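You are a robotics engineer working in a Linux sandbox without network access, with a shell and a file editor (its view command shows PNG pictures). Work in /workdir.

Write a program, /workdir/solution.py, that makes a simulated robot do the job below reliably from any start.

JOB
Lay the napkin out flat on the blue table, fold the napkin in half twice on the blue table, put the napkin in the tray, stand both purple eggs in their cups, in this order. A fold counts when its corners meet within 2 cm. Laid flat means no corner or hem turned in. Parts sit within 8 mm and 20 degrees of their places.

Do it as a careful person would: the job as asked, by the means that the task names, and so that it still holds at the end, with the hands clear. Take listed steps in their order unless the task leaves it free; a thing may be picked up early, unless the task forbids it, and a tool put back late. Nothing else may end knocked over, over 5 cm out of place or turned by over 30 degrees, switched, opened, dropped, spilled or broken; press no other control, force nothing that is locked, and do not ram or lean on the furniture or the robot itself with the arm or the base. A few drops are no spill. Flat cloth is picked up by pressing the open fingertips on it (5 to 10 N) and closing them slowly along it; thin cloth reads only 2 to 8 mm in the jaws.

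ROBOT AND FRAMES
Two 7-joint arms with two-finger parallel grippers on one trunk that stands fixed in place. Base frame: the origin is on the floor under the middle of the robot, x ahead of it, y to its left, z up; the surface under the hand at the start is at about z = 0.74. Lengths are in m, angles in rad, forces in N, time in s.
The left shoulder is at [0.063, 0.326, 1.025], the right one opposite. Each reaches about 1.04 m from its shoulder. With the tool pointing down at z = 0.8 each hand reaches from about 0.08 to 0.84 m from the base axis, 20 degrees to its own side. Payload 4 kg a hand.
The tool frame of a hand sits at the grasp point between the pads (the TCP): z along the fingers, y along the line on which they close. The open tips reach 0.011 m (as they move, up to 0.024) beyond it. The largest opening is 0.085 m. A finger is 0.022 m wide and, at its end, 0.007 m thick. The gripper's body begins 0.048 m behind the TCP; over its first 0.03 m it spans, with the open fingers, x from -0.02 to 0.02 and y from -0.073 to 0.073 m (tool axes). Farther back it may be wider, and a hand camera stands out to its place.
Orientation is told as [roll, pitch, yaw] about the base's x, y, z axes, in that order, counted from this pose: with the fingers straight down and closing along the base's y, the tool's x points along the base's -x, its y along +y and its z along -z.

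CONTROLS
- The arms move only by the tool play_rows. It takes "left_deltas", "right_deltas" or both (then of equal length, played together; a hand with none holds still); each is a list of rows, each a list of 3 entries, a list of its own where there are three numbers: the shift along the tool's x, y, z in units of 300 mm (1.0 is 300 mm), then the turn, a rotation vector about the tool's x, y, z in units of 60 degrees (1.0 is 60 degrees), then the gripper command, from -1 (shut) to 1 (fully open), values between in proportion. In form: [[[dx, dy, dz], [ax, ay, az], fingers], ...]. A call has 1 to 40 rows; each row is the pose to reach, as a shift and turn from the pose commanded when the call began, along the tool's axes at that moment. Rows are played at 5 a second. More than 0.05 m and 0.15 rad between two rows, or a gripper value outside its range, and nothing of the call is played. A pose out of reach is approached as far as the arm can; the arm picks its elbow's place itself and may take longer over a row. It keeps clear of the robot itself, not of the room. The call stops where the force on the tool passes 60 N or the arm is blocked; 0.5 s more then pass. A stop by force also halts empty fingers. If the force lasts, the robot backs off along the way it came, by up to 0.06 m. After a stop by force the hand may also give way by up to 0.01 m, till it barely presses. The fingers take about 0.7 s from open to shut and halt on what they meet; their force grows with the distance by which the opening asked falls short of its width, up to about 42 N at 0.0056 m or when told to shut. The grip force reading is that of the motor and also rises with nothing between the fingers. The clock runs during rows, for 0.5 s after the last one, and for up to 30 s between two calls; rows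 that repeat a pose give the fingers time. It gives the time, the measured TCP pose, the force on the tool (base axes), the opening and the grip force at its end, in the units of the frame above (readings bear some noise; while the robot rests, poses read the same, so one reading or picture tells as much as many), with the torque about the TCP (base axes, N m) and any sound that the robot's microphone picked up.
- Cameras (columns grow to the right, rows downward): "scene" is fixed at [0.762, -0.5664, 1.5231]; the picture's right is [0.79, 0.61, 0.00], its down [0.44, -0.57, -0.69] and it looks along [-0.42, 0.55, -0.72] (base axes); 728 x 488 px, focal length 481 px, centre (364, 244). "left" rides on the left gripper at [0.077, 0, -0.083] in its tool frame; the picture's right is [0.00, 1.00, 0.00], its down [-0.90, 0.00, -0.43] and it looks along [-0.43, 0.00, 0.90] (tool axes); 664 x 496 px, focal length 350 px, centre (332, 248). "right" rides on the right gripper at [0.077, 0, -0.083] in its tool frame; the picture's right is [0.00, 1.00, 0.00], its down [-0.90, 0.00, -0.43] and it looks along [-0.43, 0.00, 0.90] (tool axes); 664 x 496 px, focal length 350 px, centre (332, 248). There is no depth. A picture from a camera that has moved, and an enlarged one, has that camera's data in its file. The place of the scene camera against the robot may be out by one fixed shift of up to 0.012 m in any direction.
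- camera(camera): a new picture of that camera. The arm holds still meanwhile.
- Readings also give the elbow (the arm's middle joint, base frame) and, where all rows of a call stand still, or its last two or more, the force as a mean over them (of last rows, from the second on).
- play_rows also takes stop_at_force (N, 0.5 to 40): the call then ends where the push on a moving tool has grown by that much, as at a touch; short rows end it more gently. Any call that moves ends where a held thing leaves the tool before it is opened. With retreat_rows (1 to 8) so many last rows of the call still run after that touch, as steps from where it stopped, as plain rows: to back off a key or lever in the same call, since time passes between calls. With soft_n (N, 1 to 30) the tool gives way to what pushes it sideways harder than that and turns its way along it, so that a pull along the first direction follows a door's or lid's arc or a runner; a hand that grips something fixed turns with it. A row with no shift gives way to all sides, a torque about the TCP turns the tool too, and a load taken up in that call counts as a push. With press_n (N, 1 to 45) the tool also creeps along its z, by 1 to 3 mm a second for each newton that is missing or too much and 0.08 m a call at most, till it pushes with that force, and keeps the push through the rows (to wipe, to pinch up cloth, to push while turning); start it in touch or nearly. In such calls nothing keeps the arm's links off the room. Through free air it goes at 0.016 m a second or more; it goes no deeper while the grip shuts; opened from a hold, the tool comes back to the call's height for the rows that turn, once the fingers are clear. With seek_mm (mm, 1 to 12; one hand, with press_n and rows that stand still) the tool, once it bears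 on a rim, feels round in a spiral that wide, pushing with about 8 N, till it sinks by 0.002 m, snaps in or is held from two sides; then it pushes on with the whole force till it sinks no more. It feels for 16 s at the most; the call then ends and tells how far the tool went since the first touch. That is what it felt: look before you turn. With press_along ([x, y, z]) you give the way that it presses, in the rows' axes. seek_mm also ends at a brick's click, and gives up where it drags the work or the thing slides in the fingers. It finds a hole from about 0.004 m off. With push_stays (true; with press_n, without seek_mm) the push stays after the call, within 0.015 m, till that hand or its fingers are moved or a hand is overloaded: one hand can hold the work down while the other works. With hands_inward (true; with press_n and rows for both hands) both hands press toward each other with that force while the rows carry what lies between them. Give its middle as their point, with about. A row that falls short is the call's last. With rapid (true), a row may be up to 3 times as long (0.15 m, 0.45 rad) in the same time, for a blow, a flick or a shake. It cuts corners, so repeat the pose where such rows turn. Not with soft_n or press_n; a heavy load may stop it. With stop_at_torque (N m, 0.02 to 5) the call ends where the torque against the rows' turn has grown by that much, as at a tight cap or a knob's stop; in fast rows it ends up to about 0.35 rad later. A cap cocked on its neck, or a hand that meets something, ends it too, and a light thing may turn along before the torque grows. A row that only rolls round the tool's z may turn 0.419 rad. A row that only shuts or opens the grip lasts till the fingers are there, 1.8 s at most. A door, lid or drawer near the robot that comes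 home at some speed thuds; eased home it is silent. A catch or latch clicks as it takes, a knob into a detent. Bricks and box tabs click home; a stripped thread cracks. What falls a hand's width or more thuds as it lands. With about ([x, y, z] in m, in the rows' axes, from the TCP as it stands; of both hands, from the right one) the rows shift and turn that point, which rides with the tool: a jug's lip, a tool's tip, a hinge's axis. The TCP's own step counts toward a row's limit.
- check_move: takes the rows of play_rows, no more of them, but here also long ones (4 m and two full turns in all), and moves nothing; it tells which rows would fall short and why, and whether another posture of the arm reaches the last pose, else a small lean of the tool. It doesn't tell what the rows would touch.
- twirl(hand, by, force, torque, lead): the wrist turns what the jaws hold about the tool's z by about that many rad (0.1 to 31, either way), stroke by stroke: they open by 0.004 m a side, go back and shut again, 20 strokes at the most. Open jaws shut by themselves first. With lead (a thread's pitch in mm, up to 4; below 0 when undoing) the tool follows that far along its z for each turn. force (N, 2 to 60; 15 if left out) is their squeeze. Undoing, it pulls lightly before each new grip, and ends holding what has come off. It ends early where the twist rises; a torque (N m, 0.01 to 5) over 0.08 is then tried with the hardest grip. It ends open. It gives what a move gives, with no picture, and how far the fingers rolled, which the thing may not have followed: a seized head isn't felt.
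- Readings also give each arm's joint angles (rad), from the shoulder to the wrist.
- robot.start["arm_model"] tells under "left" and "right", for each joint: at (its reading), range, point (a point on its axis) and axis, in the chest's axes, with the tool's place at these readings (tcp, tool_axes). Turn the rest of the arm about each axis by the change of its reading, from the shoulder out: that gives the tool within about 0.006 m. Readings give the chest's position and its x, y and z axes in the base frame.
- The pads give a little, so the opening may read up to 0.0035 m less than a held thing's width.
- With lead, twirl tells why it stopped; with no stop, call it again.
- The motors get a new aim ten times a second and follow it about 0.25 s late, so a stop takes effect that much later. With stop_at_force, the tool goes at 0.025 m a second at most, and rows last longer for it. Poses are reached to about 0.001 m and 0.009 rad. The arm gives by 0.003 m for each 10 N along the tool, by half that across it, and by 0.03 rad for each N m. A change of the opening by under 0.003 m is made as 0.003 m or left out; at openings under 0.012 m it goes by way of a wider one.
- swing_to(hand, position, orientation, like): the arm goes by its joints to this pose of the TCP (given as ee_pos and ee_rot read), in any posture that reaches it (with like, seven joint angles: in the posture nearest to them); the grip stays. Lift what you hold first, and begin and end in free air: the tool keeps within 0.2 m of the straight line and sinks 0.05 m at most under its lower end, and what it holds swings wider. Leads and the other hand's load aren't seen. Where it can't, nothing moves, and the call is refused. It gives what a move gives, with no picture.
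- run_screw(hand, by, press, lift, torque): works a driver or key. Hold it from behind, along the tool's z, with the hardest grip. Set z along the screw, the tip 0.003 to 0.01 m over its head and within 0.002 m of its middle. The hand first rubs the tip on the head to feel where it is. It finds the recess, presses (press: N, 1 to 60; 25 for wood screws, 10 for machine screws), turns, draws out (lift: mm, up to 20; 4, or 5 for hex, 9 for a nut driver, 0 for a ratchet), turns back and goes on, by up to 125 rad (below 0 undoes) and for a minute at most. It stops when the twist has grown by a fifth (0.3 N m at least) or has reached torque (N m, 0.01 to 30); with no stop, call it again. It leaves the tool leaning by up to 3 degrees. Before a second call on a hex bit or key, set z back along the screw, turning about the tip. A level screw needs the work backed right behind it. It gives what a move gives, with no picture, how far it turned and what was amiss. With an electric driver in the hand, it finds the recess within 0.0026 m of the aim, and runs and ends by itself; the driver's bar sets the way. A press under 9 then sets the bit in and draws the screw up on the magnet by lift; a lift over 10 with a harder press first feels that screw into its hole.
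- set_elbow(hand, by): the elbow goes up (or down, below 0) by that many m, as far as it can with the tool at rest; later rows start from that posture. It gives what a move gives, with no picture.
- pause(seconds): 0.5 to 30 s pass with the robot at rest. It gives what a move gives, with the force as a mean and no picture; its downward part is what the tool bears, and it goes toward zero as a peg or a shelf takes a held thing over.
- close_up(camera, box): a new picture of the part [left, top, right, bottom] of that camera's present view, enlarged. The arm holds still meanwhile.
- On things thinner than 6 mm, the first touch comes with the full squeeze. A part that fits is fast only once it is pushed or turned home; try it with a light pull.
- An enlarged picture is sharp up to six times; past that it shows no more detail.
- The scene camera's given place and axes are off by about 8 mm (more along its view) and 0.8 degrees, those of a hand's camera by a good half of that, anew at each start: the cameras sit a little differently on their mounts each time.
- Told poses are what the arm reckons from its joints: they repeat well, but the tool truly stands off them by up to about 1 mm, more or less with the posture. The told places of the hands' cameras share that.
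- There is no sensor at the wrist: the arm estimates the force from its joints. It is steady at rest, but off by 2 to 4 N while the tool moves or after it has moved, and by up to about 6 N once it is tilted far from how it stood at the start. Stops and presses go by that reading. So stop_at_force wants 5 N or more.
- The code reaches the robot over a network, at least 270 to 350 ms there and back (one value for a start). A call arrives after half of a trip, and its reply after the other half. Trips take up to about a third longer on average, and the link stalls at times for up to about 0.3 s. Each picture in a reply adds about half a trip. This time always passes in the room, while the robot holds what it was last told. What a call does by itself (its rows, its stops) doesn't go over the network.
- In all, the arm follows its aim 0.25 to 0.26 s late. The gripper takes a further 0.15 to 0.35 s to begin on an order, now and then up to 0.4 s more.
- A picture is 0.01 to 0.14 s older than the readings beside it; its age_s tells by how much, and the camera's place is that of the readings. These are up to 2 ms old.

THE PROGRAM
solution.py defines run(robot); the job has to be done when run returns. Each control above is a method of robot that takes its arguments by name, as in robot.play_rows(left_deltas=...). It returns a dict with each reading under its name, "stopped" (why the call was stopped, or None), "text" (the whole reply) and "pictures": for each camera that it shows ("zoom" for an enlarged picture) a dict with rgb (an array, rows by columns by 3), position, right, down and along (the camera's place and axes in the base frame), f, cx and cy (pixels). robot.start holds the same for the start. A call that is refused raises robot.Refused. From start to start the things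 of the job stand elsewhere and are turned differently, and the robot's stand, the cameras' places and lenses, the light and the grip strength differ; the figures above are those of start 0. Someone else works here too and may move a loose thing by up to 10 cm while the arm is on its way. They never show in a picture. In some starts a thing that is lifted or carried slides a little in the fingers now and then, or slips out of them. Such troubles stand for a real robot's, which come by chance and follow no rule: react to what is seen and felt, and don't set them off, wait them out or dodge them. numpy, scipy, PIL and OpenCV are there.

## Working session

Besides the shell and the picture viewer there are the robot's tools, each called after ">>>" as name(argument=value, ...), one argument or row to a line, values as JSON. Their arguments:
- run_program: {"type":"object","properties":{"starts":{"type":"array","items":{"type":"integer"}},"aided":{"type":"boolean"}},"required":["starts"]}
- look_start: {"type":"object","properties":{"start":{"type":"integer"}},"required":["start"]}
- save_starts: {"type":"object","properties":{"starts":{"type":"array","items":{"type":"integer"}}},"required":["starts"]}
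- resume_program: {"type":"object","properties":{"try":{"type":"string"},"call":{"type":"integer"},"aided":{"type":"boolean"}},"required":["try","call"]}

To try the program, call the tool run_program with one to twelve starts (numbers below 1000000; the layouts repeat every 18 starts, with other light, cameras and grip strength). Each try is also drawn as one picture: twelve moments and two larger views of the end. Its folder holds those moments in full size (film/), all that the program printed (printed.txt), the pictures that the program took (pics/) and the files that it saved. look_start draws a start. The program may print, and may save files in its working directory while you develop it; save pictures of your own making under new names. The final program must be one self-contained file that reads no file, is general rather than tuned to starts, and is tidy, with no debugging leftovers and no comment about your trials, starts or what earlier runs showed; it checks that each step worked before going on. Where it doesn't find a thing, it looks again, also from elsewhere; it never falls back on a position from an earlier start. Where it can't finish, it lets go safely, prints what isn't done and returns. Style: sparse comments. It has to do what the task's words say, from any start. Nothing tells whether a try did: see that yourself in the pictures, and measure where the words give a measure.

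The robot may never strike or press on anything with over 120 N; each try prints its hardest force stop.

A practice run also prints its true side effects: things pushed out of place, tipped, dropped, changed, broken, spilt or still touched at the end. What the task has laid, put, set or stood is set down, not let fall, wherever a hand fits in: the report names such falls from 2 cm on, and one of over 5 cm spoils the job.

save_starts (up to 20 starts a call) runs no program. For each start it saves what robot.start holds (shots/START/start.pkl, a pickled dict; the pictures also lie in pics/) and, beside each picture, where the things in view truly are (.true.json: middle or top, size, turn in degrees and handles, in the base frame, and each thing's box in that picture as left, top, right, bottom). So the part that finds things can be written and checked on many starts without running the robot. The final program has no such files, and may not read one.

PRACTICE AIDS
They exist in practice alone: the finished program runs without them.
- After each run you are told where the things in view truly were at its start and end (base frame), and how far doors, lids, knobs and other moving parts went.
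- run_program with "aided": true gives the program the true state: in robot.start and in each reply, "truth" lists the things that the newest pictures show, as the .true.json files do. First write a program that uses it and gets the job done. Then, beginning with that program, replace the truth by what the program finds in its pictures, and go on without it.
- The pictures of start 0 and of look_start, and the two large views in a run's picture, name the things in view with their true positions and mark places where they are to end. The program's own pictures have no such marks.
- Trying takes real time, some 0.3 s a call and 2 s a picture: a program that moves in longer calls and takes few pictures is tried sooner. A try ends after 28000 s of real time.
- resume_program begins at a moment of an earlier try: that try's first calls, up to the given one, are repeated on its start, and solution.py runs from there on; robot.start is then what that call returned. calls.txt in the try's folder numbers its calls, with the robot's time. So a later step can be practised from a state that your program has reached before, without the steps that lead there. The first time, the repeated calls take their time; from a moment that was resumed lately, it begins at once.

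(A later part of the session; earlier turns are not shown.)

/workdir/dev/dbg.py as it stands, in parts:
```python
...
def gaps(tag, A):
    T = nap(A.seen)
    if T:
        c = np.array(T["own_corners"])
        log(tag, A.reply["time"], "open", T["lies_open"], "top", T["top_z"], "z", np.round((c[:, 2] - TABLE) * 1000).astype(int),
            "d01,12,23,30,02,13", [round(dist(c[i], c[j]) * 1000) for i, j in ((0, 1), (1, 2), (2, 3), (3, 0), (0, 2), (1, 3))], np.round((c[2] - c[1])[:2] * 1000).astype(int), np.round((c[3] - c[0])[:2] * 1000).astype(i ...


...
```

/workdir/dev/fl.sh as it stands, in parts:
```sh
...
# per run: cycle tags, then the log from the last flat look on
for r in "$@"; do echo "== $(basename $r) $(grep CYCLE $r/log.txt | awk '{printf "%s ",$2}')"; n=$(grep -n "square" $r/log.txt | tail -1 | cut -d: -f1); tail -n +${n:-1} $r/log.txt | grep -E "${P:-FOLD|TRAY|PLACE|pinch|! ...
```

>>> run_program(
  starts=[0,1,2,3,4,5,8,9,11,13,15,16],
  aided=true,
)

```text
start 0: the program ran to its end; ended at 294 s after 99 calls; force stops 0; side effects: none; picture: runs/052_start0/film.png
truly, at the start (base frame, m): napkin middle [0.569, 0.157, 0.756], its own corners [[0.532, 0.149, 0.741], [0.465, 0.186, 0.754], [0.565, 0.277, 0.741], [0.7, 0.075, 0.741]], 31% lying open; blue table top [0.597, 0.298, 0.74], turned 90.0 degrees; breakfast tray top [0.452, -0.18, 0.745], turned -90.0 degrees; purple egg middle [0.382, -0.395, 0.775], turned 90.0 degrees; purple egg middle [0.45, -0.395, 0.775], turned 90.0 degrees; tray middle [0.452, -0.18, 0.75], turned -90.0 degrees; double egg cup middle [0.575, -0.18, 0.76], turned 90.0 degrees; drying stand middle [0.416, -0.395, 0.747], turned 180.0 degrees; green iced cake middle [0.417, 0.5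, 0.752], turned -175.0 degrees
truly, at the end (base frame, m): napkin middle [0.506, 0.208, 0.742], its own corners [[0.318, 0.048, 0.741], [0.362, 0.401, 0.741], [0.636, 0.364, 0.741], [0.618, 0.025, 0.741]], 83% lying open; blue table top [0.597, 0.298, 0.74], turned 90.0 degrees; breakfast tray top [0.452, -0.18, 0.745], turned -90.0 degrees; purple egg middle [0.382, -0.395, 0.775], turned 90.0 degrees; purple egg middle [0.45, -0.395, 0.775], turned 90.0 degrees; tray middle [0.452, -0.18, 0.75], turned -90.0 degrees; double egg cup middle [0.575, -0.18, 0.76], turned 90.0 degrees; drying stand middle [0.416, -0.395, 0.747], turned 180.0 degrees
truly, parts that move: pink cake box right side turns from 90 (shut) to 0 (open) degrees: 0 at the start, 0 to 0 on the way, 0 at the end; pink cake box right back ear turns from 90 (shut) to 0 (open) degrees: 0 at the start, 0 to 0 on the way, 0 at the end; pink cake box right lid wing turns from 90 (shut) to 0 (open) degrees: 0 at the start, 0 to 0 on the way, 0 at the end; pink cake box right front ear turns from 90 (shut) to 0 (open) degrees: -0 at the start, -0 to -0 on the way, -0 at the end; pink cake box back wall turns from 90 (shut) to 0 (open) degrees: -0 at the start, -0 to -0 on the way, -0 at the end; pink cake box lid turns from 90 (shut) to 0 (open) degrees: -0 at the start, -0 to -0 on the way, -0 at the end; pink cake box front wall turns from 90 (shut) to 0 (open) degrees: -0 at the start, -0 to -0 on the way, -0 at the end; pink cake box wall top turns from 90 (shut) to 0 (open) degrees: -0 at the start, -0 to -0 on the way, -0 at the end

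start 1: the program ran to its end; ended at 130 s after 40 calls; force stops 0; side effects: none; picture: runs/052_start1/film.png
truly, at the start (base frame, m): napkin middle [0.592, 0.152, 0.757], its own corners [[0.576, 0.114, 0.741], [0.488, 0.175, 0.751], [0.522, 0.257, 0.741], [0.732, 0.102, 0.741]], 31% lying open; blue table top [0.597, 0.248, 0.74], turned 90.0 degrees; breakfast tray top [0.452, -0.23, 0.745], turned -90.0 degrees; purple egg middle [0.346, -0.41, 0.761], turned 173.0 degrees; purple egg middle [0.666, -0.392, 0.761], turned 59.0 degrees; tray middle [0.452, -0.23, 0.75], turned -90.0 degrees; double egg cup middle [0.575, -0.23, 0.76], turned 90.0 degrees; drying stand middle [0.487, -0.415, 0.747], turned -180.0 degrees
truly, at the end (base frame, m): napkin middle [0.489, 0.134, 0.742], its own corners [[0.339, -0.054, 0.743], [0.324, 0.299, 0.741], [0.629, 0.324, 0.743], [0.665, -0.027, 0.743]], 89% lying open; blue table top [0.597, 0.248, 0.74], turned 90.0 degrees; breakfast tray top [0.452, -0.23, 0.745], turned -90.0 degrees; purple egg middle [0.346, -0.41, 0.761], turned 173.0 degrees; purple egg middle [0.666, -0.392, 0.761], turned 59.0 degrees; green iced cake middle [0.417, 0.45, 0.752], turned -175.0 degrees; tray middle [0.452, -0.23, 0.75], turned -90.0 degrees; double egg cup middle [0.575, -0.23, 0.76], turned 90.0 degrees; pink cake box right side middle [0.45, 0.542, 0.741], turned to 0.0 degrees (shut 90.0, open 0.0); pink cake box right back ear middle [0.538, 0.542, 0.741], turned to 0.0 degrees (shut 90.0, open 0.0); pink cake box right front ear middle [0.36, 0.542, 0.741], turned to -0.0 degrees (shut 90.0, open 0.0); pink cake box right lid wing middle [0.624, 0.552, 0.741], turned to 0.0 degrees (shut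 90.0, open 0.0); pink cake box middle [0.45, 0.65, 0.741], turned -90.0 degrees; pink cake box back wall middle [0.538, 0.65, 0.741], turned to -0.0 degrees (shut 90.0, open 0.0); drying stand middle [0.487, -0.415, 0.747], turned -180.0 degrees; pink cake box lid middle [0.621, 0.65, 0.741], turned to -0.0 degrees (shut 90.0, open 0.0)
truly, parts that move: pink cake box right side turns from 90 (shut) to 0 (open) degrees: 0 at the start, 0 to 0 on the way, 0 at the end; pink cake box right back ear turns from 90 (shut) to 0 (open) degrees: 0 at the start, 0 to 0 on the way, 0 at the end; pink cake box right front ear turns from 90 (shut) to 0 (open) degrees: -0 at the start, -0 to -0 on the way, -0 at the end; pink cake box right lid wing turns from 90 (shut) to 0 (open) degrees: 0 at the start, 0 to 0 on the way, 0 at the end; pink cake box back wall turns from 90 (shut) to 0 (open) degrees: -0 at the start, -0 to -0 on the way, -0 at the end; pink cake box lid turns from 90 (shut) to 0 (open) degrees: -0 at the start, -0 to -0 on the way, -0 at the end; pink cake box front wall turns from 90 (shut) to 0 (open) degrees: -0 at the start, -0 to -0 on the way, -0 at the end; pink cake box lid flap turns from 90 (shut) to 0 (open) degrees: 0 at the start, 0 to 0 on the way, 0 at the end

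start 2: the program ran to its end; ended at 349 s after 116 calls; force stops 0; side effects: none; picture: runs/052_start2/film.png
truly, at the start (base frame, m): napkin middle [0.42, 0.152, 0.759], its own corners [[0.364, 0.134, 0.741], [0.317, 0.146, 0.758], [0.375, 0.243, 0.741], [0.597, 0.137, 0.741]], 29% lying open; blue table top [0.547, 0.248, 0.74], turned 90.0 degrees; breakfast tray top [0.402, -0.23, 0.745], turned -90.0 degrees; purple egg middle [0.417, -0.407, 0.775], turned 88.0 degrees; purple egg middle [0.484, -0.41, 0.775], turned 88.0 degrees; double egg cup middle [0.525, -0.23, 0.76], turned 90.0 degrees; tray middle [0.402, -0.23, 0.75], turned -90.0 degrees; drying stand middle [0.451, -0.408, 0.747], turned 178.0 degrees; green iced cake middle [0.367, 0.45, 0.752], turned -175.0 degrees
truly, at the end (base frame, m): napkin middle [0.394, -0.224, 0.75], its own corners [[0.467, -0.135, 0.746], [0.469, -0.149, 0.757], [0.468, -0.127, 0.754], [0.468, -0.128, 0.748]], 24% lying open; blue table top [0.547, 0.248, 0.74], turned 90.0 degrees; breakfast tray top [0.402, -0.23, 0.745], turned -90.0 degrees; purple egg middle [0.417, -0.407, 0.775], turned 88.0 degrees; purple egg middle [0.484, -0.41, 0.775], turned 88.0 degrees; green iced cake middle [0.367, 0.45, 0.752], turned -175.0 degrees; pink cake box right side middle [0.4, 0.542, 0.741], turned to 0.0 degrees (shut 90.0, open 0.0); pink cake box right back ear middle [0.488, 0.542, 0.741], turned to 0.0 degrees (shut 90.0, open 0.0); pink cake box right front ear middle [0.31, 0.542, 0.741], turned to -0.0 degrees (shut 90.0, open 0.0); pink cake box middle [0.4, 0.65, 0.741], turned -90.0 degrees; pink cake box right lid wing middle [0.574, 0.552, 0.741], turned to 0.0 degrees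 (shut 90.0, open 0.0); pink cake box back wall middle [0.488, 0.65, 0.741], turned to -0.0 degrees (shut 90.0, open 0.0); pink cake box front wall middle [0.312, 0.65, 0.741], turned to -0.0 degrees (shut 90.0, open 0.0); pink cake box wall top middle [0.287, 0.65, 0.741], turned to -0.0 degrees (shut 90.0, open 0.0); pink cake box lid middle [0.571, 0.65, 0.741], turned to -0.0 degrees (shut 90.0, open 0.0); pink cake box inner wall middle [0.262, 0.65, 0.741], turned to 0.0 degrees (shut 90.0, open 0.0)
truly, parts that move: pink cake box right back ear turns from 90 (shut) to 0 (open) degrees: 0 at the start, 0 to 0 on the way, 0 at the end; pink cake box right side turns from 90 (shut) to 0 (open) degrees: 0 at the start, 0 to 0 on the way, 0 at the end; pink cake box right front ear turns from 90 (shut) to 0 (open) degrees: -0 at the start, -0 to -0 on the way, -0 at the end; pink cake box right lid wing turns from 90 (shut) to 0 (open) degrees: 0 at the start, 0 to 0 on the way, 0 at the end; pink cake box back wall turns from 90 (shut) to 0 (open) degrees: -0 at the start, -0 to -0 on the way, -0 at the end; pink cake box front wall turns from 90 (shut) to 0 (open) degrees: -0 at the start, -0 to -0 on the way, -0 at the end; pink cake box wall top turns from 90 (shut) to 0 (open) degrees: -0 at the start, -0 to -0 on the way, -0 at the end; pink cake box lid flap turns from 90 (shut) to 0 (open) degrees: 0 at the start, 0 to 0 on the way, 0 at the end

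start 3: the program ran to its end; ended at 273 s after 72 calls; force stops 0; side effects: none; picture: runs/052_start3/film.png
truly, at the start (base frame, m): napkin middle [0.646, 0.212, 0.756], its own corners [[0.609, 0.199, 0.741], [0.552, 0.261, 0.751], [0.631, 0.321, 0.741], [0.769, 0.108, 0.742]], 32% lying open; blue table top [0.697, 0.348, 0.74], turned 90.0 degrees; breakfast tray top [0.552, -0.13, 0.745], turned -90.0 degrees; purple egg middle [0.442, -0.31, 0.761], turned -150.0 degrees; purple egg middle [0.77, -0.296, 0.761], turned 133.0 degrees; tray middle [0.552, -0.13, 0.75], turned -90.0 degrees; green iced cake middle [0.517, 0.55, 0.752], turned -175.0 degrees; drying stand middle [0.587, -0.315, 0.747], turned -180.0 degrees; double egg cup middle [0.675, -0.13, 0.76], turned 90.0 degrees; pink cake box right side middle [0.55, 0.642, 0.741], turned to 0.0 degrees (shut 90.0, open 0.0); pink cake box right front ear middle [0.46, 0.642, 0.741], turned to -0.0 degrees (shut 90.0, open 0.0); pink cake box right back ear middle [0.638, 0.642, 0.741], turned to 0.0 degrees (shut 90.0, open 0.0); pink cake box right lid wing middle [0.724, 0.652, 0.741], turned to 0.0 degrees (shut 90.0, open 0.0)
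truly, at the end (base frame, m): napkin middle [0.538, -0.121, 0.754], its own corners [[0.51, 0.02, 0.769], [0.464, 0.002, 0.77], [0.585, -0.067, 0.754], [0.587, -0.05, 0.748]], 28% lying open; blue table top [0.697, 0.348, 0.74], turned 90.0 degrees; breakfast tray top [0.552, -0.13, 0.745], turned -90.0 degrees; purple egg middle [0.442, -0.31, 0.761], turned -150.0 degrees; purple egg middle [0.77, -0.296, 0.761], turned 133.0 degrees; pink cake box right front ear middle [0.46, 0.642, 0.741], turned to -0.0 degrees (shut 90.0, open 0.0); green iced cake middle [0.517, 0.55, 0.752], turned -175.0 degrees; pink cake box right side middle [0.55, 0.642, 0.741], turned to 0.0 degrees (shut 90.0, open 0.0); pink cake box inner wall middle [0.413, 0.75, 0.741], turned to 0.0 degrees (shut 90.0, open 0.0); pink cake box wall top middle [0.437, 0.75, 0.741], turned to -0.0 degrees (shut 90.0, open 0.0); pink cake box front wall middle [0.462, 0.75, 0.741], turned to -0.0 degrees (shut 90.0, open 0.0); pink cake box middle [0.55, 0.75, 0.741], turned -90.0 degrees; pink cake box right back ear middle [0.638, 0.642, 0.741], turned to 0.0 degrees (shut 90.0, open 0.0); pink cake box back wall middle [0.639, 0.75, 0.741], turned to -0.0 degrees (shut 90.0, open 0.0); pink cake box right lid wing middle [0.724, 0.652, 0.741], turned to 0.0 degrees (shut 90.0, open 0.0); pink cake box lid middle [0.722, 0.75, 0.741], turned to -0.0 degrees (shut 90.0, open 0.0)
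truly, parts that move: pink cake box right side turns from 90 (shut) to 0 (open) degrees: 0 at the start, 0 to 0 on the way, 0 at the end; pink cake box right front ear turns from 90 (shut) to 0 (open) degrees: -0 at the start, -0 to -0 on the way, -0 at the end; pink cake box right back ear turns from 90 (shut) to 0 (open) degrees: 0 at the start, 0 to 0 on the way, 0 at the end; pink cake box right lid wing turns from 90 (shut) to 0 (open) degrees: 0 at the start, 0 to 0 on the way, 0 at the end; pink cake box front wall turns from 90 (shut) to 0 (open) degrees: -0 at the start, -0 to -0 on the way, -0 at the end; pink cake box wall top turns from 90 (shut) to 0 (open) degrees: -0 at the start, -0 to -0 on the way, -0 at the end; pink cake box inner wall turns from 90 (shut) to 0 (open) degrees: 0 at the start, 0 to 0 on the way, 0 at the end; pink cake box lid turns from 90 (shut) to 0 (open) degrees: -0 at the start, -0 to -0 on the way, -0 at the end

start 4: the program ran to its end; ended at 341 s after 115 calls; force stops 0; side effects: none; picture: runs/052_start4/film.png
truly, at the start (base frame, m): napkin middle [0.582, 0.204, 0.757], its own corners [[0.572, 0.151, 0.74], [0.495, 0.159, 0.745], [0.527, 0.286, 0.742], [0.756, 0.202, 0.743]], 34% lying open; blue table top [0.647, 0.248, 0.74], turned 90.0 degrees; breakfast tray top [0.502, -0.23, 0.745], turned -90.0 degrees; purple egg middle [0.715, -0.438, 0.761], turned 69.0 degrees; purple egg middle [0.542, -0.405, 0.775], turned 88.0 degrees; green iced cake middle [0.467, 0.45, 0.752], turned -175.0 degrees; drying stand middle [0.508, -0.404, 0.747], turned 178.0 degrees; pink cake box right side middle [0.5, 0.542, 0.741], turned to 0.0 degrees (shut 90.0, open 0.0)
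truly, at the end (base frame, m): napkin middle [0.496, -0.242, 0.749], its own corners [[0.569, -0.137, 0.758], [0.568, -0.164, 0.753], [0.582, -0.183, 0.747], [0.574, -0.137, 0.748]], 28% lying open; blue table top [0.647, 0.248, 0.74], turned 90.0 degrees; breakfast tray top [0.502, -0.23, 0.745], turned -90.0 degrees; purple egg middle [0.715, -0.438, 0.761], turned 69.0 degrees; purple egg middle [0.542, -0.405, 0.775], turned 88.0 degrees; green iced cake middle [0.467, 0.45, 0.752], turned -175.0 degrees; pink cake box right front ear middle [0.41, 0.542, 0.741], turned to -0.0 degrees (shut 90.0, open 0.0); pink cake box right side middle [0.5, 0.542, 0.741], turned to 0.0 degrees (shut 90.0, open 0.0); pink cake box front wall middle [0.412, 0.65, 0.741], turned to -0.0 degrees (shut 90.0, open 0.0); pink cake box wall top middle [0.387, 0.65, 0.741], turned to -0.0 degrees (shut 90.0, open 0.0); pink cake box inner wall middle [0.363, 0.65, 0.741], turned to 0.0 degrees (shut 90.0, open 0.0); pink cake box middle [0.5, 0.65, 0.741], turned -90.0 degrees; pink cake box right back ear middle [0.588, 0.542, 0.741], turned to 0.0 degrees (shut 90.0, open 0.0); pink cake box back wall middle [0.589, 0.65, 0.741], turned to -0.0 degrees (shut 90.0, open 0.0); pink cake box left front ear middle [0.41, 0.758, 0.741], turned to -0.0 degrees (shut 90.0, open 0.0); pink cake box right lid wing middle [0.674, 0.552, 0.741], turned to 0.0 degrees (shut 90.0, open 0.0)
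truly, parts that move: pink cake box right side turns from 90 (shut) to 0 (open) degrees: 0 at the start, 0 to 0 on the way, 0 at the end; pink cake box right front ear turns from 90 (shut) to 0 (open) degrees: -0 at the start, -0 to -0 on the way, -0 at the end; pink cake box right back ear turns from 90 (shut) to 0 (open) degrees: 0 at the start, 0 to 0 on the way, 0 at the end; pink cake box right lid wing turns from 90 (shut) to 0 (open) degrees: 0 at the start, 0 to 0 on the way, 0 at the end; pink cake box back wall turns from 90 (shut) to 0 (open) degrees: -0 at the start, -0 to -0 on the way, -0 at the end; pink cake box front wall turns from 90 (shut) to 0 (open) degrees: -0 at the start, -0 to -0 on the way, -0 at the end; pink cake box wall top turns from 90 (shut) to 0 (open) degrees: -0 at the start, -0 to -0 on the way, -0 at the end; pink cake box lid turns from 90 (shut) to 0 (open) degrees: -0 at the start, -0 to -0 on the way, -0 at the end

start 5: the program ran to its end; ended at 222 s after 77 calls; force stops 0; side effects: none; picture: runs/052_start5/film.png
truly, at the start (base frame, m): napkin middle [0.564, 0.33, 0.757], its own corners [[0.537, 0.293, 0.741], [0.465, 0.333, 0.766], [0.503, 0.449, 0.741], [0.707, 0.273, 0.741]], 32% lying open; blue table top [0.597, 0.348, 0.74], turned 90.0 degrees; breakfast tray top [0.452, -0.13, 0.745], turned -90.0 degrees; purple egg middle [0.4, -0.347, 0.761], turned -173.0 degrees; purple egg middle [0.607, -0.322, 0.775], turned 83.0 degrees; tray middle [0.452, -0.13, 0.75], turned -90.0 degrees; double egg cup middle [0.575, -0.13, 0.76], turned 90.0 degrees; drying stand middle [0.573, -0.318, 0.747], turned 173.0 degrees; green iced cake middle [0.417, 0.55, 0.752], turned -175.0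 degrees
truly, at the end (base frame, m): napkin middle [0.457, -0.137, 0.748], its own corners [[0.533, -0.037, 0.747], [0.542, -0.056, 0.747], [0.549, -0.077, 0.748], [0.543, -0.05, 0.746]], 27% lying open; blue table top [0.597, 0.348, 0.74], turned 90.0 degrees; breakfast tray top [0.452, -0.13, 0.745], turned -90.0 degrees; purple egg middle [0.4, -0.347, 0.761], turned -173.0 degrees; purple egg middle [0.607, -0.322, 0.775], turned 83.0 degrees; green iced cake middle [0.417, 0.55, 0.752], turned -175.0 degrees; pink cake box right side middle [0.45, 0.642, 0.741], turned to 0.0 degrees (shut 90.0, open 0.0); pink cake box right front ear middle [0.36, 0.642, 0.741], turned to -0.0 degrees (shut 90.0, open 0.0); pink cake box right back ear middle [0.538, 0.642, 0.741], turned to 0.0 degrees (shut 90.0, open 0.0); pink cake box middle [0.45, 0.75, 0.741], turned -90.0 degrees; pink cake box front wall middle [0.362, 0.75, 0.741], turned to -0.0 degrees (shut 90.0, open 0.0); pink cake box wall top middle [0.337, 0.75, 0.741], turned to -0.0 degrees (shut 90.0, open 0.0); pink cake box inner wall middle [0.313, 0.75, 0.741], turned to 0.0 degrees (shut 90.0, open 0.0); pink cake box back wall middle [0.539, 0.75, 0.741], turned to -0.0 degrees (shut 90.0, open 0.0); pink cake box right lid wing middle [0.624, 0.652, 0.741], turned to 0.0 degrees (shut 90.0, open 0.0); pink cake box lid middle [0.622, 0.75, 0.741], turned to -0.0 degrees (shut 90.0, open 0.0)
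truly, parts that move: pink cake box right side turns from 90 (shut) to 0 (open) degrees: 0 at the start, 0 to 0 on the way, 0 at the end; pink cake box right back ear turns from 90 (shut) to 0 (open) degrees: 0 at the start, 0 to 0 on the way, 0 at the end; pink cake box right front ear turns from 90 (shut) to 0 (open) degrees: -0 at the start, -0 to -0 on the way, -0 at the end; pink cake box right lid wing turns from 90 (shut) to 0 (open) degrees: 0 at the start, 0 to 0 on the way, 0 at the end; pink cake box back wall turns from 90 (shut) to 0 (open) degrees: -0 at the start, -0 to -0 on the way, -0 at the end; pink cake box lid turns from 90 (shut) to 0 (open) degrees: -0 at the start, -0 to -0 on the way, -0 at the end; pink cake box front wall turns from 90 (shut) to 0 (open) degrees: -0 at the start, -0 to -0 on the way, -0 at the end; pink cake box wall top turns from 90 (shut) to 0 (open) degrees: -0 at the start, -0 to -0 on the way, -0 at the end

start 8: the program ran to its end; ended at 224 s after 72 calls; force stops 0; side effects: none; picture: runs/052_start8/film.png
truly, at the start (base frame, m): napkin middle [0.644, 0.104, 0.758], its own corners [[0.614, 0.079, 0.741], [0.556, 0.111, 0.785], [0.623, 0.203, 0.741], [0.796, 0.065, 0.741]], 34% lying open; blue table top [0.647, 0.198, 0.74], turned 90.0 degrees; breakfast tray top [0.502, -0.28, 0.745], turned -90.0 degrees; purple egg middle [0.443, -0.467, 0.775], turned 90.0 degrees; purple egg middle [0.778, -0.415, 0.761], turned 90.0 degrees; green iced cake middle [0.467, 0.4, 0.752], turned -175.0 degrees; drying stand middle [0.477, -0.467, 0.747], turned -180.0 degrees
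truly, at the end (base frame, m): napkin middle [0.504, -0.282, 0.753], its own corners [[0.54, -0.177, 0.747], [0.571, -0.197, 0.746], [0.579, -0.213, 0.756], [0.559, -0.189, 0.746]], 21% lying open; blue table top [0.647, 0.198, 0.74], turned 90.0 degrees; breakfast tray top [0.502, -0.28, 0.745], turned -90.0 degrees; purple egg middle [0.443, -0.467, 0.775], turned 90.0 degrees; purple egg middle [0.778, -0.415, 0.761], turned 90.0 degrees; green iced cake middle [0.467, 0.4, 0.752], turned -175.0 degrees; pink cake box right front ear middle [0.41, 0.492, 0.741], turned to -0.0 degrees (shut 90.0, open 0.0); pink cake box right side middle [0.5, 0.492, 0.741], turned to 0.0 degrees (shut 90.0, open 0.0); pink cake box front wall middle [0.412, 0.6, 0.741], turned to -0.0 degrees (shut 90.0, open 0.0); pink cake box wall top middle [0.387, 0.6, 0.741], turned to -0.0 degrees (shut 90.0, open 0.0); pink cake box inner wall middle [0.362, 0.6, 0.741], turned to 0.0 degrees (shut 90.0, open 0.0); pink cake box middle [0.5, 0.6, 0.741], turned -90.0 degrees; pink cake box right back ear middle [0.588, 0.492, 0.741], turned to 0.0 degrees (shut 90.0, open 0.0); pink cake box back wall middle [0.588, 0.6, 0.741], turned to -0.0 degrees (shut 90.0, open 0.0); pink cake box right lid wing middle [0.674, 0.502, 0.741], turned to 0.0 degrees (shut 90.0, open 0.0); pink cake box left front ear middle [0.41, 0.708, 0.741], turned to -0.0 degrees (shut 90.0, open 0.0)
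truly, parts that move: pink cake box right front ear turns from 90 (shut) to 0 (open) degrees: -0 at the start, -0 to -0 on the way, -0 at the end; pink cake box right side turns from 90 (shut) to 0 (open) degrees: 0 at the start, 0 to 0 on the way, 0 at the end; pink cake box right back ear turns from 90 (shut) to 0 (open) degrees: 0 at the start, 0 to 0 on the way, 0 at the end; pink cake box right lid wing turns from 90 (shut) to 0 (open) degrees: 0 at the start, 0 to 0 on the way, 0 at the end; pink cake box back wall turns from 90 (shut) to 0 (open) degrees: -0 at the start, -0 to -0 on the way, -0 at the end; pink cake box lid turns from 90 (shut) to 0 (open) degrees: -0 at the start, -0 to -0 on the way, -0 at the end; pink cake box lid flap turns from 90 (shut) to 0 (open) degrees: 0 at the start, 0 to 0 on the way, 0 at the end; pink cake box front wall turns from 90 (shut) to 0 (open) degrees: -0 at the start, -0 to -0 on the way, -0 at the end

start 9: the program ran to its end; ended at 277 s after 73 calls; force stops 0; side effects: none; picture: runs/052_start9/film.png
truly, at the start (base frame, m): napkin middle [0.484, 0.236, 0.755], its own corners [[0.448, 0.221, 0.741], [0.393, 0.289, 0.745], [0.506, 0.329, 0.741], [0.594, 0.114, 0.741]], 32% lying open; blue table top [0.547, 0.398, 0.74], turned 90.0 degrees; breakfast tray top [0.402, -0.08, 0.745], turned -90.0 degrees; purple egg middle [0.264, -0.277, 0.761], turned 26.0 degrees; purple egg middle [0.595, -0.292, 0.761], turned 42.0 degrees; double egg cup middle [0.525, -0.08, 0.76], turned 90.0 degrees; tray middle [0.402, -0.08, 0.75], turned -90.0 degrees; drying stand middle [0.437, -0.265, 0.747], turned -180.0 degrees; green iced cake middle [0.367, 0.6, 0.752], turned -175.0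 degrees
truly, at the end (base frame, m): napkin middle [0.393, -0.08, 0.749], its own corners [[0.452, 0.027, 0.746], [0.452, 0.028, 0.747], [0.474, 0.008, 0.753], [0.466, 0.004, 0.746]], 26% lying open; blue table top [0.547, 0.398, 0.74], turned 90.0 degrees; breakfast tray top [0.402, -0.08, 0.745], turned -90.0 degrees; purple egg middle [0.264, -0.277, 0.761], turned 26.0 degrees; purple egg middle [0.595, -0.292, 0.761], turned 42.0 degrees; green iced cake middle [0.367, 0.6, 0.752], turned -175.0 degrees; pink cake box right side middle [0.4, 0.692, 0.741], turned to 0.0 degrees (shut 90.0, open 0.0); pink cake box right back ear middle [0.488, 0.692, 0.741], turned to 0.0 degrees (shut 90.0, open 0.0); pink cake box right front ear middle [0.31, 0.692, 0.741], turned to -0.0 degrees (shut 90.0, open 0.0); pink cake box middle [0.4, 0.8, 0.741], turned -90.0 degrees; pink cake box right lid wing middle [0.574, 0.702, 0.741], turned to 0.0 degrees (shut 90.0, open 0.0); pink cake box back wall middle [0.489, 0.8, 0.741], turned to -0.0 degrees (shut 90.0, open 0.0); pink cake box front wall middle [0.312, 0.8, 0.741], turned to -0.0 degrees (shut 90.0, open 0.0); pink cake box lid middle [0.572, 0.8, 0.741], turned to -0.0 degrees (shut 90.0, open 0.0); pink cake box left side middle [0.4, 0.908, 0.741], turned to 0.0 degrees (shut 90.0, open 0.0); pink cake box left back ear middle [0.488, 0.908, 0.741], turned to 0.0 degrees (shut 90.0, open 0.0)
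truly, parts that move: pink cake box right back ear turns from 90 (shut) to 0 (open) degrees: 0 at the start, 0 to 0 on the way, 0 at the end; pink cake box right side turns from 90 (shut) to 0 (open) degrees: 0 at the start, 0 to 0 on the way, 0 at the end; pink cake box right lid wing turns from 90 (shut) to 0 (open) degrees: 0 at the start, 0 to 0 on the way, 0 at the end; pink cake box right front ear turns from 90 (shut) to 0 (open) degrees: -0 at the start, -0 to -0 on the way, -0 at the end; pink cake box back wall turns from 90 (shut) to 0 (open) degrees: -0 at the start, -0 to -0 on the way, -0 at the end; pink cake box lid turns from 90 (shut) to 0 (open) degrees: -0 at the start, -0 to -0 on the way, -0 at the end; pink cake box lid flap turns from 90 (shut) to 0 (open) degrees: 0 at the start, 0 to 0 on the way, 0 at the end; pink cake box front wall turns from 90 (shut) to 0 (open) degrees: -0 at the start, -0 to -0 on the way, -0 at the end

start 11: the program ran to its end; ended at 267 s after 88 calls; force stops 0; side effects: none; picture: runs/052_start11/film.png
truly, at the start (base frame, m): napkin middle [0.651, 0.239, 0.758], its own corners [[0.611, 0.213, 0.74], [0.546, 0.241, 0.747], [0.625, 0.327, 0.741], [0.813, 0.186, 0.741]], 35% lying open; breakfast tray top [0.502, -0.18, 0.745], turned -90.0 degrees; purple egg middle [0.714, -0.316, 0.761], turned 108.0 degrees; purple egg middle [0.354, -0.361, 0.761], turned -4.0 degrees; tray middle [0.502, -0.18, 0.75], turned -90.0 degrees; double egg cup middle [0.625, -0.18, 0.76], turned 90.0 degrees; drying stand middle [0.537, -0.365, 0.747], turned -180.0 degrees; green iced cake middle [0.467, 0.5, 0.752], turned -175.0 degrees
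truly, at the end (base frame, m): napkin middle [0.51, -0.185, 0.748], its own corners [[0.58, -0.078, 0.746], [0.596, -0.112, 0.748], [0.597, -0.116, 0.754], [0.602, -0.104, 0.746]], 27% lying open; blue table top [0.647, 0.298, 0.74], turned 90.0 degrees; breakfast tray top [0.502, -0.181, 0.745], turned -90.0 degrees; purple egg middle [0.714, -0.316, 0.761], turned 108.0 degrees; purple egg middle [0.354, -0.361, 0.761], turned -4.0 degrees; green iced cake middle [0.467, 0.5, 0.752], turned -175.0 degrees; pink cake box right front ear middle [0.41, 0.592, 0.741], turned to -0.0 degrees (shut 90.0, open 0.0); pink cake box right side middle [0.5, 0.592, 0.741], turned to 0.0 degrees (shut 90.0, open 0.0); pink cake box middle [0.5, 0.7, 0.741], turned -90.0 degrees; pink cake box right back ear middle [0.588, 0.592, 0.741], turned to 0.0 degrees (shut 90.0, open 0.0); pink cake box back wall middle [0.588, 0.7, 0.741], turned to -0.0 degrees (shut 90.0, open 0.0); pink cake box right lid wing middle [0.674, 0.602, 0.741], turned to 0.0 degrees (shut 90.0, open 0.0); pink cake box lid middle [0.671, 0.7, 0.741], turned to -0.0 degrees (shut 90.0, open 0.0)
truly, parts that move: pink cake box right back ear turns from 90 (shut) to 0 (open) degrees: 0 at the start, 0 to 0 on the way, 0 at the end; pink cake box right lid wing turns from 90 (shut) to 0 (open) degrees: 0 at the start, 0 to 0 on the way, 0 at the end; pink cake box right side turns from 90 (shut) to 0 (open) degrees: 0 at the start, 0 to 0 on the way, 0 at the end; pink cake box right front ear turns from 90 (shut) to 0 (open) degrees: -0 at the start, -0 to -0 on the way, -0 at the end; pink cake box lid turns from 90 (shut) to 0 (open) degrees: -0 at the start, -0 to -0 on the way, -0 at the end; pink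 cake box back wall turns from 90 (shut) to 0 (open) degrees: -0 at the start, -0 to -0 on the way, -0 at the end; pink cake box lid flap turns from 90 (shut) to 0 (open) degrees: 0 at the start, 0 to 0 on the way, 0 at the end

start 13: the program ran to its end; ended at 278 s after 89 calls; force stops 0; side effects: none; picture: runs/052_start13/film.png
truly, at the start (base frame, m): napkin middle [0.632, 0.196, 0.759], its own corners [[0.617, 0.162, 0.74], [0.539, 0.171, 0.757], [0.574, 0.299, 0.741], [0.743, 0.216, 0.741]], 29% lying open; blue table top [0.647, 0.298, 0.74], turned 90.0 degrees; breakfast tray top [0.502, -0.18, 0.745], turned -90.0 degrees; purple egg middle [0.402, -0.371, 0.761], turned -127.0 degrees; purple egg middle [0.586, -0.406, 0.775], turned 89.0 degrees; tray middle [0.502, -0.18, 0.75], turned -90.0 degrees; double egg cup middle [0.625, -0.18, 0.76], turned 90.0 degrees; drying stand middle [0.552, -0.405, 0.747], turned 179.0 degrees; green iced cake middle [0.467, 0.5, 0.752], turned -175.0 degrees
truly, at the end (base frame, m): napkin middle [0.514, 0.182, 0.742], its own corners [[0.655, -0.002, 0.742], [0.684, 0.343, 0.743], [0.361, 0.362, 0.742], [0.357, 0.015, 0.752]], 88% lying open; blue table top [0.647, 0.298, 0.74], turned 90.0 degrees; breakfast tray top [0.502, -0.18, 0.745], turned -90.0 degrees; purple egg middle [0.402, -0.371, 0.761], turned -127.0 degrees; purple egg middle [0.586, -0.406, 0.775], turned 89.0 degrees; green iced cake middle [0.467, 0.5, 0.752], turned -175.0 degrees; tray middle [0.502, -0.18, 0.75], turned -90.0 degrees; double egg cup middle [0.625, -0.18, 0.76], turned 90.0 degrees; pink cake box right side middle [0.5, 0.592, 0.741], turned to 0.0 degrees (shut 90.0, open 0.0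); pink cake box right back ear middle [0.588, 0.592, 0.741], turned to 0.0 degrees (shut 90.0, open 0.0); pink cake box right front ear middle [0.41, 0.592, 0.741], turned to -0.0 degrees (shut 90.0, open 0.0); pink cake box right lid wing middle [0.674, 0.602, 0.741], turned to 0.0 degrees (shut 90.0, open 0.0); pink cake box middle [0.5, 0.7, 0.741], turned -90.0 degrees; pink cake box back wall middle [0.589, 0.7, 0.741], turned to -0.0 degrees (shut 90.0, open 0.0); pink cake box front wall middle [0.412, 0.7, 0.741], turned to -0.0 degrees (shut 90.0, open 0.0); pink cake box lid middle [0.672, 0.7, 0.741], turned to -0.0 degrees (shut 90.0, open 0.0)
truly, parts that move: pink cake box right side turns from 90 (shut) to 0 (open) degrees: 0 at the start, 0 to 0 on the way, 0 at the end; pink cake box right back ear turns from 90 (shut) to 0 (open) degrees: 0 at the start, 0 to 0 on the way, 0 at the end; pink cake box right front ear turns from 90 (shut) to 0 (open) degrees: -0 at the start, -0 to -0 on the way, -0 at the end; pink cake box right lid wing turns from 90 (shut) to 0 (open) degrees: 0 at the start, 0 to 0 on the way, 0 at the end; pink cake box back wall turns from 90 (shut) to 0 (open) degrees: -0 at the start, -0 to -0 on the way, -0 at the end; pink cake box front wall turns from 90 (shut) to 0 (open) degrees: -0 at the start, -0 to -0 on the way, -0 at the end; pink cake box lid turns from 90 (shut) to 0 (open) degrees: -0 at the start, -0 to -0 on the way, -0 at the end; pink cake box lid flap turns from 90 (shut) to 0 (open) degrees: 0 at the start, 0 to 0 on the way, 0 at the end

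start 15: the program ran to its end; ended at 318 s after 100 calls; force stops 0; side effects: none; picture: runs/052_start15/film.png
truly, at the start (base frame, m): napkin middle [0.662, 0.328, 0.759], its own corners [[0.63, 0.313, 0.741], [0.563, 0.351, 0.741], [0.654, 0.423, 0.741], [0.798, 0.253, 0.741]], 28% lying open; blue table top [0.697, 0.398, 0.74], turned 90.0 degrees; breakfast tray top [0.552, -0.08, 0.745], turned -90.0 degrees; purple egg middle [0.423, -0.273, 0.761], turned 0.0 degrees; purple egg middle [0.777, -0.271, 0.761], turned 17.0 degrees; tray middle [0.552, -0.08, 0.75], turned -90.0 degrees; green iced cake middle [0.517, 0.6, 0.752], turned -175.0 degrees; double egg cup middle [0.675, -0.08, 0.76], turned 90.0 degrees; drying stand middle [0.587, -0.265, 0.747], turned -180.0 degrees; pink cake box right front ear middle [0.46, 0.692, 0.741], turned to -0.0 degrees (shut 90.0, open 0.0); pink cake box right side middle [0.55, 0.692, 0.741], turned to 0.0 degrees (shut 90.0, open 0.0)
truly, at the end (base frame, m): napkin middle [0.548, -0.072, 0.749], its own corners [[0.61, 0.018, 0.746], [0.632, 0.003, 0.752], [0.623, 0.033, 0.746], [0.579, 0.026, 0.749]], 26% lying open; blue table top [0.697, 0.398, 0.74], turned 90.0 degrees; breakfast tray top [0.552, -0.08, 0.745], turned -90.0 degrees; purple egg middle [0.423, -0.273, 0.761], turned 0.0 degrees; purple egg middle [0.777, -0.271, 0.761], turned 17.0 degrees; pink cake box right front ear middle [0.46, 0.692, 0.741], turned to -0.0 degrees (shut 90.0, open 0.0); green iced cake middle [0.517, 0.6, 0.752], turned -175.0 degrees; pink cake box right side middle [0.55, 0.692, 0.741], turned to 0.0 degrees (shut 90.0, open 0.0); pink cake box inner wall middle [0.413, 0.8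, 0.741], turned to 0.0 degrees (shut 90.0, open 0.0); pink cake box wall top middle [0.437, 0.8, 0.741], turned to -0.0 degrees (shut 90.0, open 0.0); pink cake box front wall middle [0.462, 0.8, 0.741], turned to -0.0 degrees (shut 90.0, open 0.0); pink cake box middle [0.55, 0.8, 0.741], turned -90.0 degrees; pink cake box right back ear middle [0.638, 0.692, 0.741], turned to 0.0 degrees (shut 90.0, open 0.0); pink cake box left front ear middle [0.46, 0.908, 0.741], turned to -0.0 degrees (shut 90.0, open 0.0); pink cake box back wall middle [0.639, 0.8, 0.741], turned to -0.0 degrees (shut 90.0, open 0.0); pink cake box left side middle [0.55, 0.908, 0.741], turned to 0.0 degrees (shut 90.0, open 0.0)
truly, parts that move: pink cake box right front ear turns from 90 (shut) to 0 (open) degrees: -0 at the start, -0 to -0 on the way, -0 at the end; pink cake box right side turns from 90 (shut) to 0 (open) degrees: 0 at the start, 0 to 0 on the way, 0 at the end; pink cake box right back ear turns from 90 (shut) to 0 (open) degrees: 0 at the start, 0 to 0 on the way, 0 at the end; pink cake box right lid wing turns from 90 (shut) to 0 (open) degrees: 0 at the start, 0 to 0 on the way, 0 at the end; pink cake box back wall turns from 90 (shut) to 0 (open) degrees: -0 at the start, -0 to -0 on the way, -0 at the end; pink cake box lid turns from 90 (shut) to 0 (open) degrees: -0 at the start, -0 to -0 on the way, -0 at the end; pink cake box lid flap turns from 90 (shut) to 0 (open) degrees: 0 at the start, 0 to 0 on the way, 0 at the end; pink cake box wall top turns from 90 (shut) to 0 (open) degrees: -0 at the start, -0 to -0 on the way, -0 at the end

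start 16: the program ran to its end; ended at 135 s after 40 calls; force stops 0; side effects: none; picture: runs/052_start16/film.png
truly, at the start (base frame, m): napkin middle [0.508, 0.108, 0.756], its own corners [[0.49, 0.077, 0.74], [0.428, 0.056, 0.745], [0.402, 0.193, 0.741], [0.671, 0.116, 0.742]], 36% lying open; blue table top [0.547, 0.198, 0.74], turned 90.0 degrees; breakfast tray top [0.402, -0.28, 0.745], turned -90.0 degrees; purple egg middle [0.355, -0.54, 0.761], turned -165.0 degrees; purple egg middle [0.527, -0.501, 0.775], turned 89.0 degrees; double egg cup middle [0.525, -0.28, 0.76], turned 90.0 degrees; tray middle [0.402, -0.28, 0.75], turned -90.0 degrees; drying stand middle [0.493, -0.5, 0.747], turned 179.0 degrees; green iced cake middle [0.367, 0.4, 0.752], turned -175.0 degrees
truly, at the end (base frame, m): napkin middle [0.504, 0.069, 0.743], its own corners [[0.364, -0.118, 0.741], [0.344, 0.234, 0.741], [0.645, 0.252, 0.742], [0.666, -0.095, 0.741]], 85% lying open; blue table top [0.547, 0.198, 0.74], turned 90.0 degrees; breakfast tray top [0.402, -0.28, 0.745], turned -90.0 degrees; purple egg middle [0.355, -0.54, 0.761], turned -165.0 degrees; purple egg middle [0.527, -0.501, 0.775], turned 89.0 degrees; double egg cup middle [0.525, -0.28, 0.76], turned 90.0 degrees; green iced cake middle [0.367, 0.4, 0.752], turned -175.0 degrees; tray middle [0.402, -0.28, 0.75], turned -90.0 degrees; pink cake box right back ear middle [0.488, 0.492, 0.741], turned to 0.0 degrees (shut 90.0, open 0.0); pink cake box right side middle [0.4, 0.492, 0.741], turned to 0.0 degrees (shut 90.0, open 0.0); pink cake box right lid wing middle [0.574, 0.502, 0.741], turned to 0.0 degrees (shut 90.0, open 0.0); pink cake box right front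 ear middle [0.31, 0.492, 0.741], turned to -0.0 degrees (shut 90.0, open 0.0); pink cake box back wall middle [0.488, 0.6, 0.741], turned to -0.0 degrees (shut 90.0, open 0.0); pink cake box lid middle [0.571, 0.6, 0.741], turned to -0.0 degrees (shut 90.0, open 0.0); pink cake box middle [0.4, 0.6, 0.741], turned -90.0 degrees; pink cake box lid flap middle [0.65, 0.6, 0.741], turned to 0.0 degrees (shut 90.0, open 0.0)
truly, parts that move: pink cake box right back ear turns from 90 (shut) to 0 (open) degrees: 0 at the start, 0 to 0 on the way, 0 at the end; pink cake box right side turns from 90 (shut) to 0 (open) degrees: 0 at the start, 0 to 0 on the way, 0 at the end; pink cake box right front ear turns from 90 (shut) to 0 (open) degrees: -0 at the start, -0 to -0 on the way, -0 at the end; pink cake box right lid wing turns from 90 (shut) to 0 (open) degrees: 0 at the start, 0 to 0 on the way, 0 at the end; pink cake box front wall turns from 90 (shut) to 0 (open) degrees: -0 at the start, -0 to -0 on the way, -0 at the end; pink cake box back wall turns from 90 (shut) to 0 (open) degrees: -0 at the start, -0 to -0 on the way, -0 at the end; pink cake box wall top turns from 90 (shut) to 0 (open) degrees: -0 at the start, -0 to -0 on the way, -0 at the end; pink cake box lid turns from 90 (shut) to 0 (open) degrees: -0 at the start, -0 to -0 on the way, -0 at the end
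```

```bash
cd /workdir; for r in runs/052_*; do echo "== $r $(grep VAR $r/log.txt | tr -d "{}'" | cut -c16-) $(grep CYCLE $r/log.txt | awk '{printf "%s ",$2}')"; grep -E "@(hangs|laid|free|t\.)|FOLD|TRAY|PLACE|!|Error|GiveUp:" $r/log.txt | sed -E "s/ top [0-9.]+//; s/^  +/ /; s/d01,12,23,30,02,13 //; s/, /,/g" | cut -c1-120 | grep -v "@free\|t.start"; done
```

```text
== runs/052_start0  inset: 0.016, wide: 0.085, par: 0 w1 w1 w-1 w1 
<run_path>.GiveUp: time
== runs/052_start1  inset: 0.03, wide: 0.085, par: 0 w1 
== runs/052_start11  inset: 0.016, wide: 0.068, par: 0 w1 w-1 
 @hangs [[-18,-177,12],[-1,170,11],[4,179,12],[8,-175,17]] [0.0019,0.0019]
 @laid [[158,-178,1],[156,175,1],[159,183,4],[159,-173,8]] [0.0019,0.0019]
FOLD1 203.4 open 0.51 z [1,1,4,8] [353,9,356,9,361,348] [-5,7] [-4,3]
 @hangs [[4,-74,1],[7,-92,23],[18,-100,25],[-22,-95,27]] [0.0029,0.0024]
 @laid [[168,-74,1],[144,-94,1],[148,-96,6],[133,-101,1]] [0.0029,0.0024]
FOLD2 237.8 open 0.27 z [1,1,8,1] [32,7,17,45,31,13] [-2,1] [45,6]
 @t.pinched [[204,-63,1],[178,-82,1],[181,-83,7],[169,-92,1]] [0.0067]
 @t.laid [[104,-79,6],[69,-95,7],[66,-97,13],[77,-101,6]] [0.0029]
 @t.free [[102,-78,6],[68,-94,8],[64,-95,14],[76,-100,6]] []
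TRAY 266.1 open 0.27 z [6,8,14,6] [38,7,15,34,42,10] [1,-4] [22,-26]
PLACE [0.008,-0.005]
== runs/052_start13  inset: 0.03, wide: 0.085, par: 0 w-1 w1 w-1 w1 w1T 
== runs/052_start15  inset: 0.016, wide: 0.085, par: 1 w1 w-1 w1T 
 ! 203.7 right hand out of reach,approached as far as the arm can: row 21 (row 21: joint 4 at its end (1 is at the shoul
 @hangs [[-23,-180,29],[45,170,26],[25,180,28],[-45,-168,26]] [0.0019,0.0019]
 @laid [[149,-182,1],[155,176,5],[116,182,1],[123,-173,1]] [0.0019,0.0019]
FOLD1 220.3 open 0.51 z [1,4,1,1] [357,38,356,27,365,351] [-25,-28] [-20,-18]
 @hangs [[-19,-71,10],[32,-90,28],[6,-75,8],[11,-51,12]] [0.0104,0.004]
 @laid [[137,-62,1],[139,-89,6],[155,-80,1],[145,-33,2]] [0.0104,0.004]
FOLD2 256.5 open 0.26 z [1,7,1,3] [31,21,48,28,21,59] [-20,2] [-19,-21]
 @t.pinched [[184,-60,1],[180,-90,7],[197,-75,1],[184,-29,3]] [0.0024]
 @t.laid [[98,-57,6],[82,-81,13],[115,-69,6],[105,-26,9]] [0.0019]
 @t.free [[98,-58,6],[83,-80,12],[113,-71,6],[106,-27,9]] []
TRAY 317.2 open 0.26 z [6,12,6,9] [27,32,45,32,20,58] [-9,30] [-31,8]
PLACE [-0.004,0.008]
== runs/052_start16  inset: 0.03, wide: 0.068, par: 1 w1 
== runs/052_start2  inset: 0.016, wide: 0.068, par: 1 w1 w-1T w-1 
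 @hangs [[14,-173,15],[14,181,27],[3,183,16],[-14,-174,11]] [0.002,0.002]
 @laid [[160,-170,3],[141,185,7],[149,188,4],[160,-171,1]] [0.002,0.002]
FOLD1 274.4 open 0.51 z [2,8,7,1] [356,13,359,3,356,358] [6,11] [2,-2]
 @hangs [[-1,-84,21],[27,-74,20],[15,-90,17],[11,-86,16]] [0.0048,0.0027]
 @laid [[139,-79,1],[153,-67,9],[154,-81,6],[152,-78,1]] [0.0048,0.0027]
FOLD2 308.3 open 0.26 z [1,10,8,4] [18,12,4,13,15,14] [0,12] [-12,4]
 @t.pinched [[163,-83,1],[166,-69,10],[172,-81,4],[172,-81,2]] [0.0027]
 @t.laid [[90,-64,6],[78,-64,19],[97,-68,12],[97,-67,7]] [0.0024]
 @t.free [[95,-65,6],[81,-67,17],[103,-66,14],[102,-66,8]] []
TRAY 348.8 open 0.24 z [6,17,14,8] [18,22,6,7,11,23] [-1,22] [1,7]
PLACE [-0.008,0.006]
== runs/052_start3  inset: 0.03, wide: 0.085, par: 1 w1 
 @hangs [[-19,-179,14],[-17,172,9],[-4,182,9],[27,-171,20]] [0.0021,0.0021]
 @laid [[155,-180,1],[158,175,1],[159,186,1],[161,-170,9]] [0.0021,0.0021]
FOLD1 141.3 open 0.51 z [1,1,1,8] [355,11,357,13,366,345] [-9,7] [-5,10]
 @hangs [[-109,54,1],[-4,101,1],[-4,-72,11],[-17,-109,36]] [0.0021,0.0101]
 @laid [[104,60,1],[205,119,1],[139,-87,1],[114,-118,1]] [0.0021,0.0101]
FOLD2 178.2 open 0.35 z [1,1,1,1] [117,215,39,177,146,253] [164,139] [80,158]
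 @t.pinched [[116,56,1],[180,150,1],[169,-68,2],[163,-110,1]] [0.0032]
 @t.laid [[151,42,27],[132,87,27],[65,-36,14],[81,-39,8]] [0.0032]
 @t.free [[150,42,29],[132,88,30],[63,-33,14],[80,-35,8]] []
TRAY 271.8 open 0.28 z [29,30,14,8] [49,140,18,106,116,135] [121,-69] [77,-70]
PLACE [-0.014,0.009]
== runs/052_start4  inset: 0.016, wide: 0.085, par: 0 w1 w-1 w1 w1 
 @hangs [[13,-168,8],[1,181,12],[3,181,12],[18,-171,10]] [0.0021,0.0021]
 @laid [[158,-172,1],[156,180,1],[160,182,1],[161,-173,6]] [0.0021,0.0021]
FOLD1 271.6 open 0.51 z [1,1,1,5] [353,4,355,6,354,353] [1,4] [3,4]
 @hangs [[3,-72,16],[15,-87,24],[8,-98,33],[-7,-79,17]] [0.0029,0.0047]
 @laid [[139,-76,7],[132,-89,8],[126,-99,3],[134,-82,1]] [0.0029,0.0052]
FOLD2 312.6 open 0.27 z [12,7,5,3] [16,12,19,12,25,15] [11,4] [7,4]
 @t.pinched [[187,-65,11],[173,-63,6],[165,-73,5],[183,-72,1]] [0.006]
 @t.laid [[96,-66,19],[76,-65,11],[66,-75,9],[97,-71,9]] [0.0029]
 @t.free [[93,-67,18],[66,-66,13],[47,-80,7],[93,-72,8]] []
TRAY 340.7 open 0.28 z [18,13,7,8] [27,24,47,11,49,28] [14,-19] [5,0]
PLACE [-0.006,-0.012]
== runs/052_start5  inset: 0.03, wide: 0.068, par: 0 w1 
 @hangs [[-1,-182,17],[-17,168,13],[-1,179,12],[15,-177,21]] [0.0021,0.0021]
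 @laid [[160,-179,3],[153,177,1],[158,183,3],[158,-173,8]] [0.0021,0.0021]
FOLD1 143.2 open 0.51 z [3,1,3,8] [357,8,356,8,362,351] [-2,7] [-6,2]
 ! 150.9 stopped in row 7 (left hand): the held thing left the tool; the commanded pose is now the measured one
 @hangs [[-5,-70,4],[3,-90,21],[25,-94,24],[-12,-84,23]] [0.0029,0.0047]
 @laid [[155,-77,1],[141,-91,1],[141,-95,2],[133,-88,1]] [0.0029,0.0047]
FOLD2 193.6 open 0.27 z [1,2,4,1] [18,4,6,26,21,8] [3,1] [26,-2]
 @t.pinched [[200,-73,1],[185,-82,2],[176,-88,4],[178,-86,1]] [0.0068]
 @t.laid [[94,-81,7],[79,-90,7],[66,-97,8],[81,-91,6]] [0.0025]
 @t.free [[93,-81,7],[74,-90,7],[53,-97,8],[80,-91,6]] []
TRAY 221.0 open 0.27 z [7,7,8,6] [21,22,28,16,43,6] [7,-21] [10,-13]
PLACE [0.005,-0.007]
== runs/052_start8  inset: 0.016, wide: 0.085, par: 1 w1 
 @hangs [[-4,-185,16],[-10,166,14],[4,172,16],[13,-182,17]] [0.0019,0.0019]
 @laid [[159,-184,1],[157,173,1],[161,178,5],[159,-180,5]] [0.0019,0.0019]
FOLD1 140.8 open 0.51 z [1,1,6,5] [356,8,356,6,361,352] [-1,6] [-3,3]
 @hangs [[4,-62,1],[-3,-96,29],[7,-102,29],[-12,-77,20]] [0.0029,0.004]
 @laid [[153,-70,2],[126,-102,1],[132,-107,4],[127,-86,0]] [0.0029,0.004]
FOLD2 179.7 open 0.27 z [2,1,7,0] [41,8,22,29,42,16] [-2,5] [28,7]
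 @t.pinched [[193,-57,2],[166,-88,1],[155,-92,5],[169,-73,1]] [0.008]
 @t.laid [[106,-40,8],[83,-72,6],[65,-82,11],[93,-59,6]] [0.0029]
 @t.free [[103,-38,7],[83,-69,6],[67,-77,16],[91,-57,6]] []
TRAY 223.0 open 0.21 z [7,6,16,6] [37,20,33,22,54,14] [8,-16] [19,-12]
PLACE [0.002,-0.002]
== runs/052_start9  inset: 0.03, wide: 0.085, par: 1 w1 
 @hangs [[-8,-180,10],[-20,171,10],[1,175,9],[7,-178,18]] [0.002,0.002]
 @laid [[161,-178,1],[156,177,1],[161,180,6],[160,-174,2]] [0.002,0.002]
FOLD1 143.6 open 0.51 z [1,1,6,2] [356,7,355,4,358,352] [0,5] [-4,1]
 @hangs [[-8,-58,1],[-7,-56,2],[10,-77,20],[-11,-65,14]] [0.0028,0.0036]
 @laid [[157,-50,1],[157,-51,2],[144,-72,8],[135,-59,1]] [0.0028,0.0036]
FOLD2 182.5 open 0.26 z [1,2,8,1] [1,25,15,23,26,23] [21,13] [23,1]
 @t.pinched [[189,-64,1],[189,-65,2],[168,-87,9],[166,-76,1]] [0.0041]
 @t.laid [[106,-49,6],[106,-50,7],[82,-72,13],[83,-64,6]] [0.002]
 @t.free [[107,-50,6],[108,-50,7],[88,-72,13],[84,-64,6]] []
TRAY 276.6 open 0.26 z [6,7,13,6] [1,30,11,27,30,28] [22,-20] [14,-23]
PLACE [-0.009,0.0]
```

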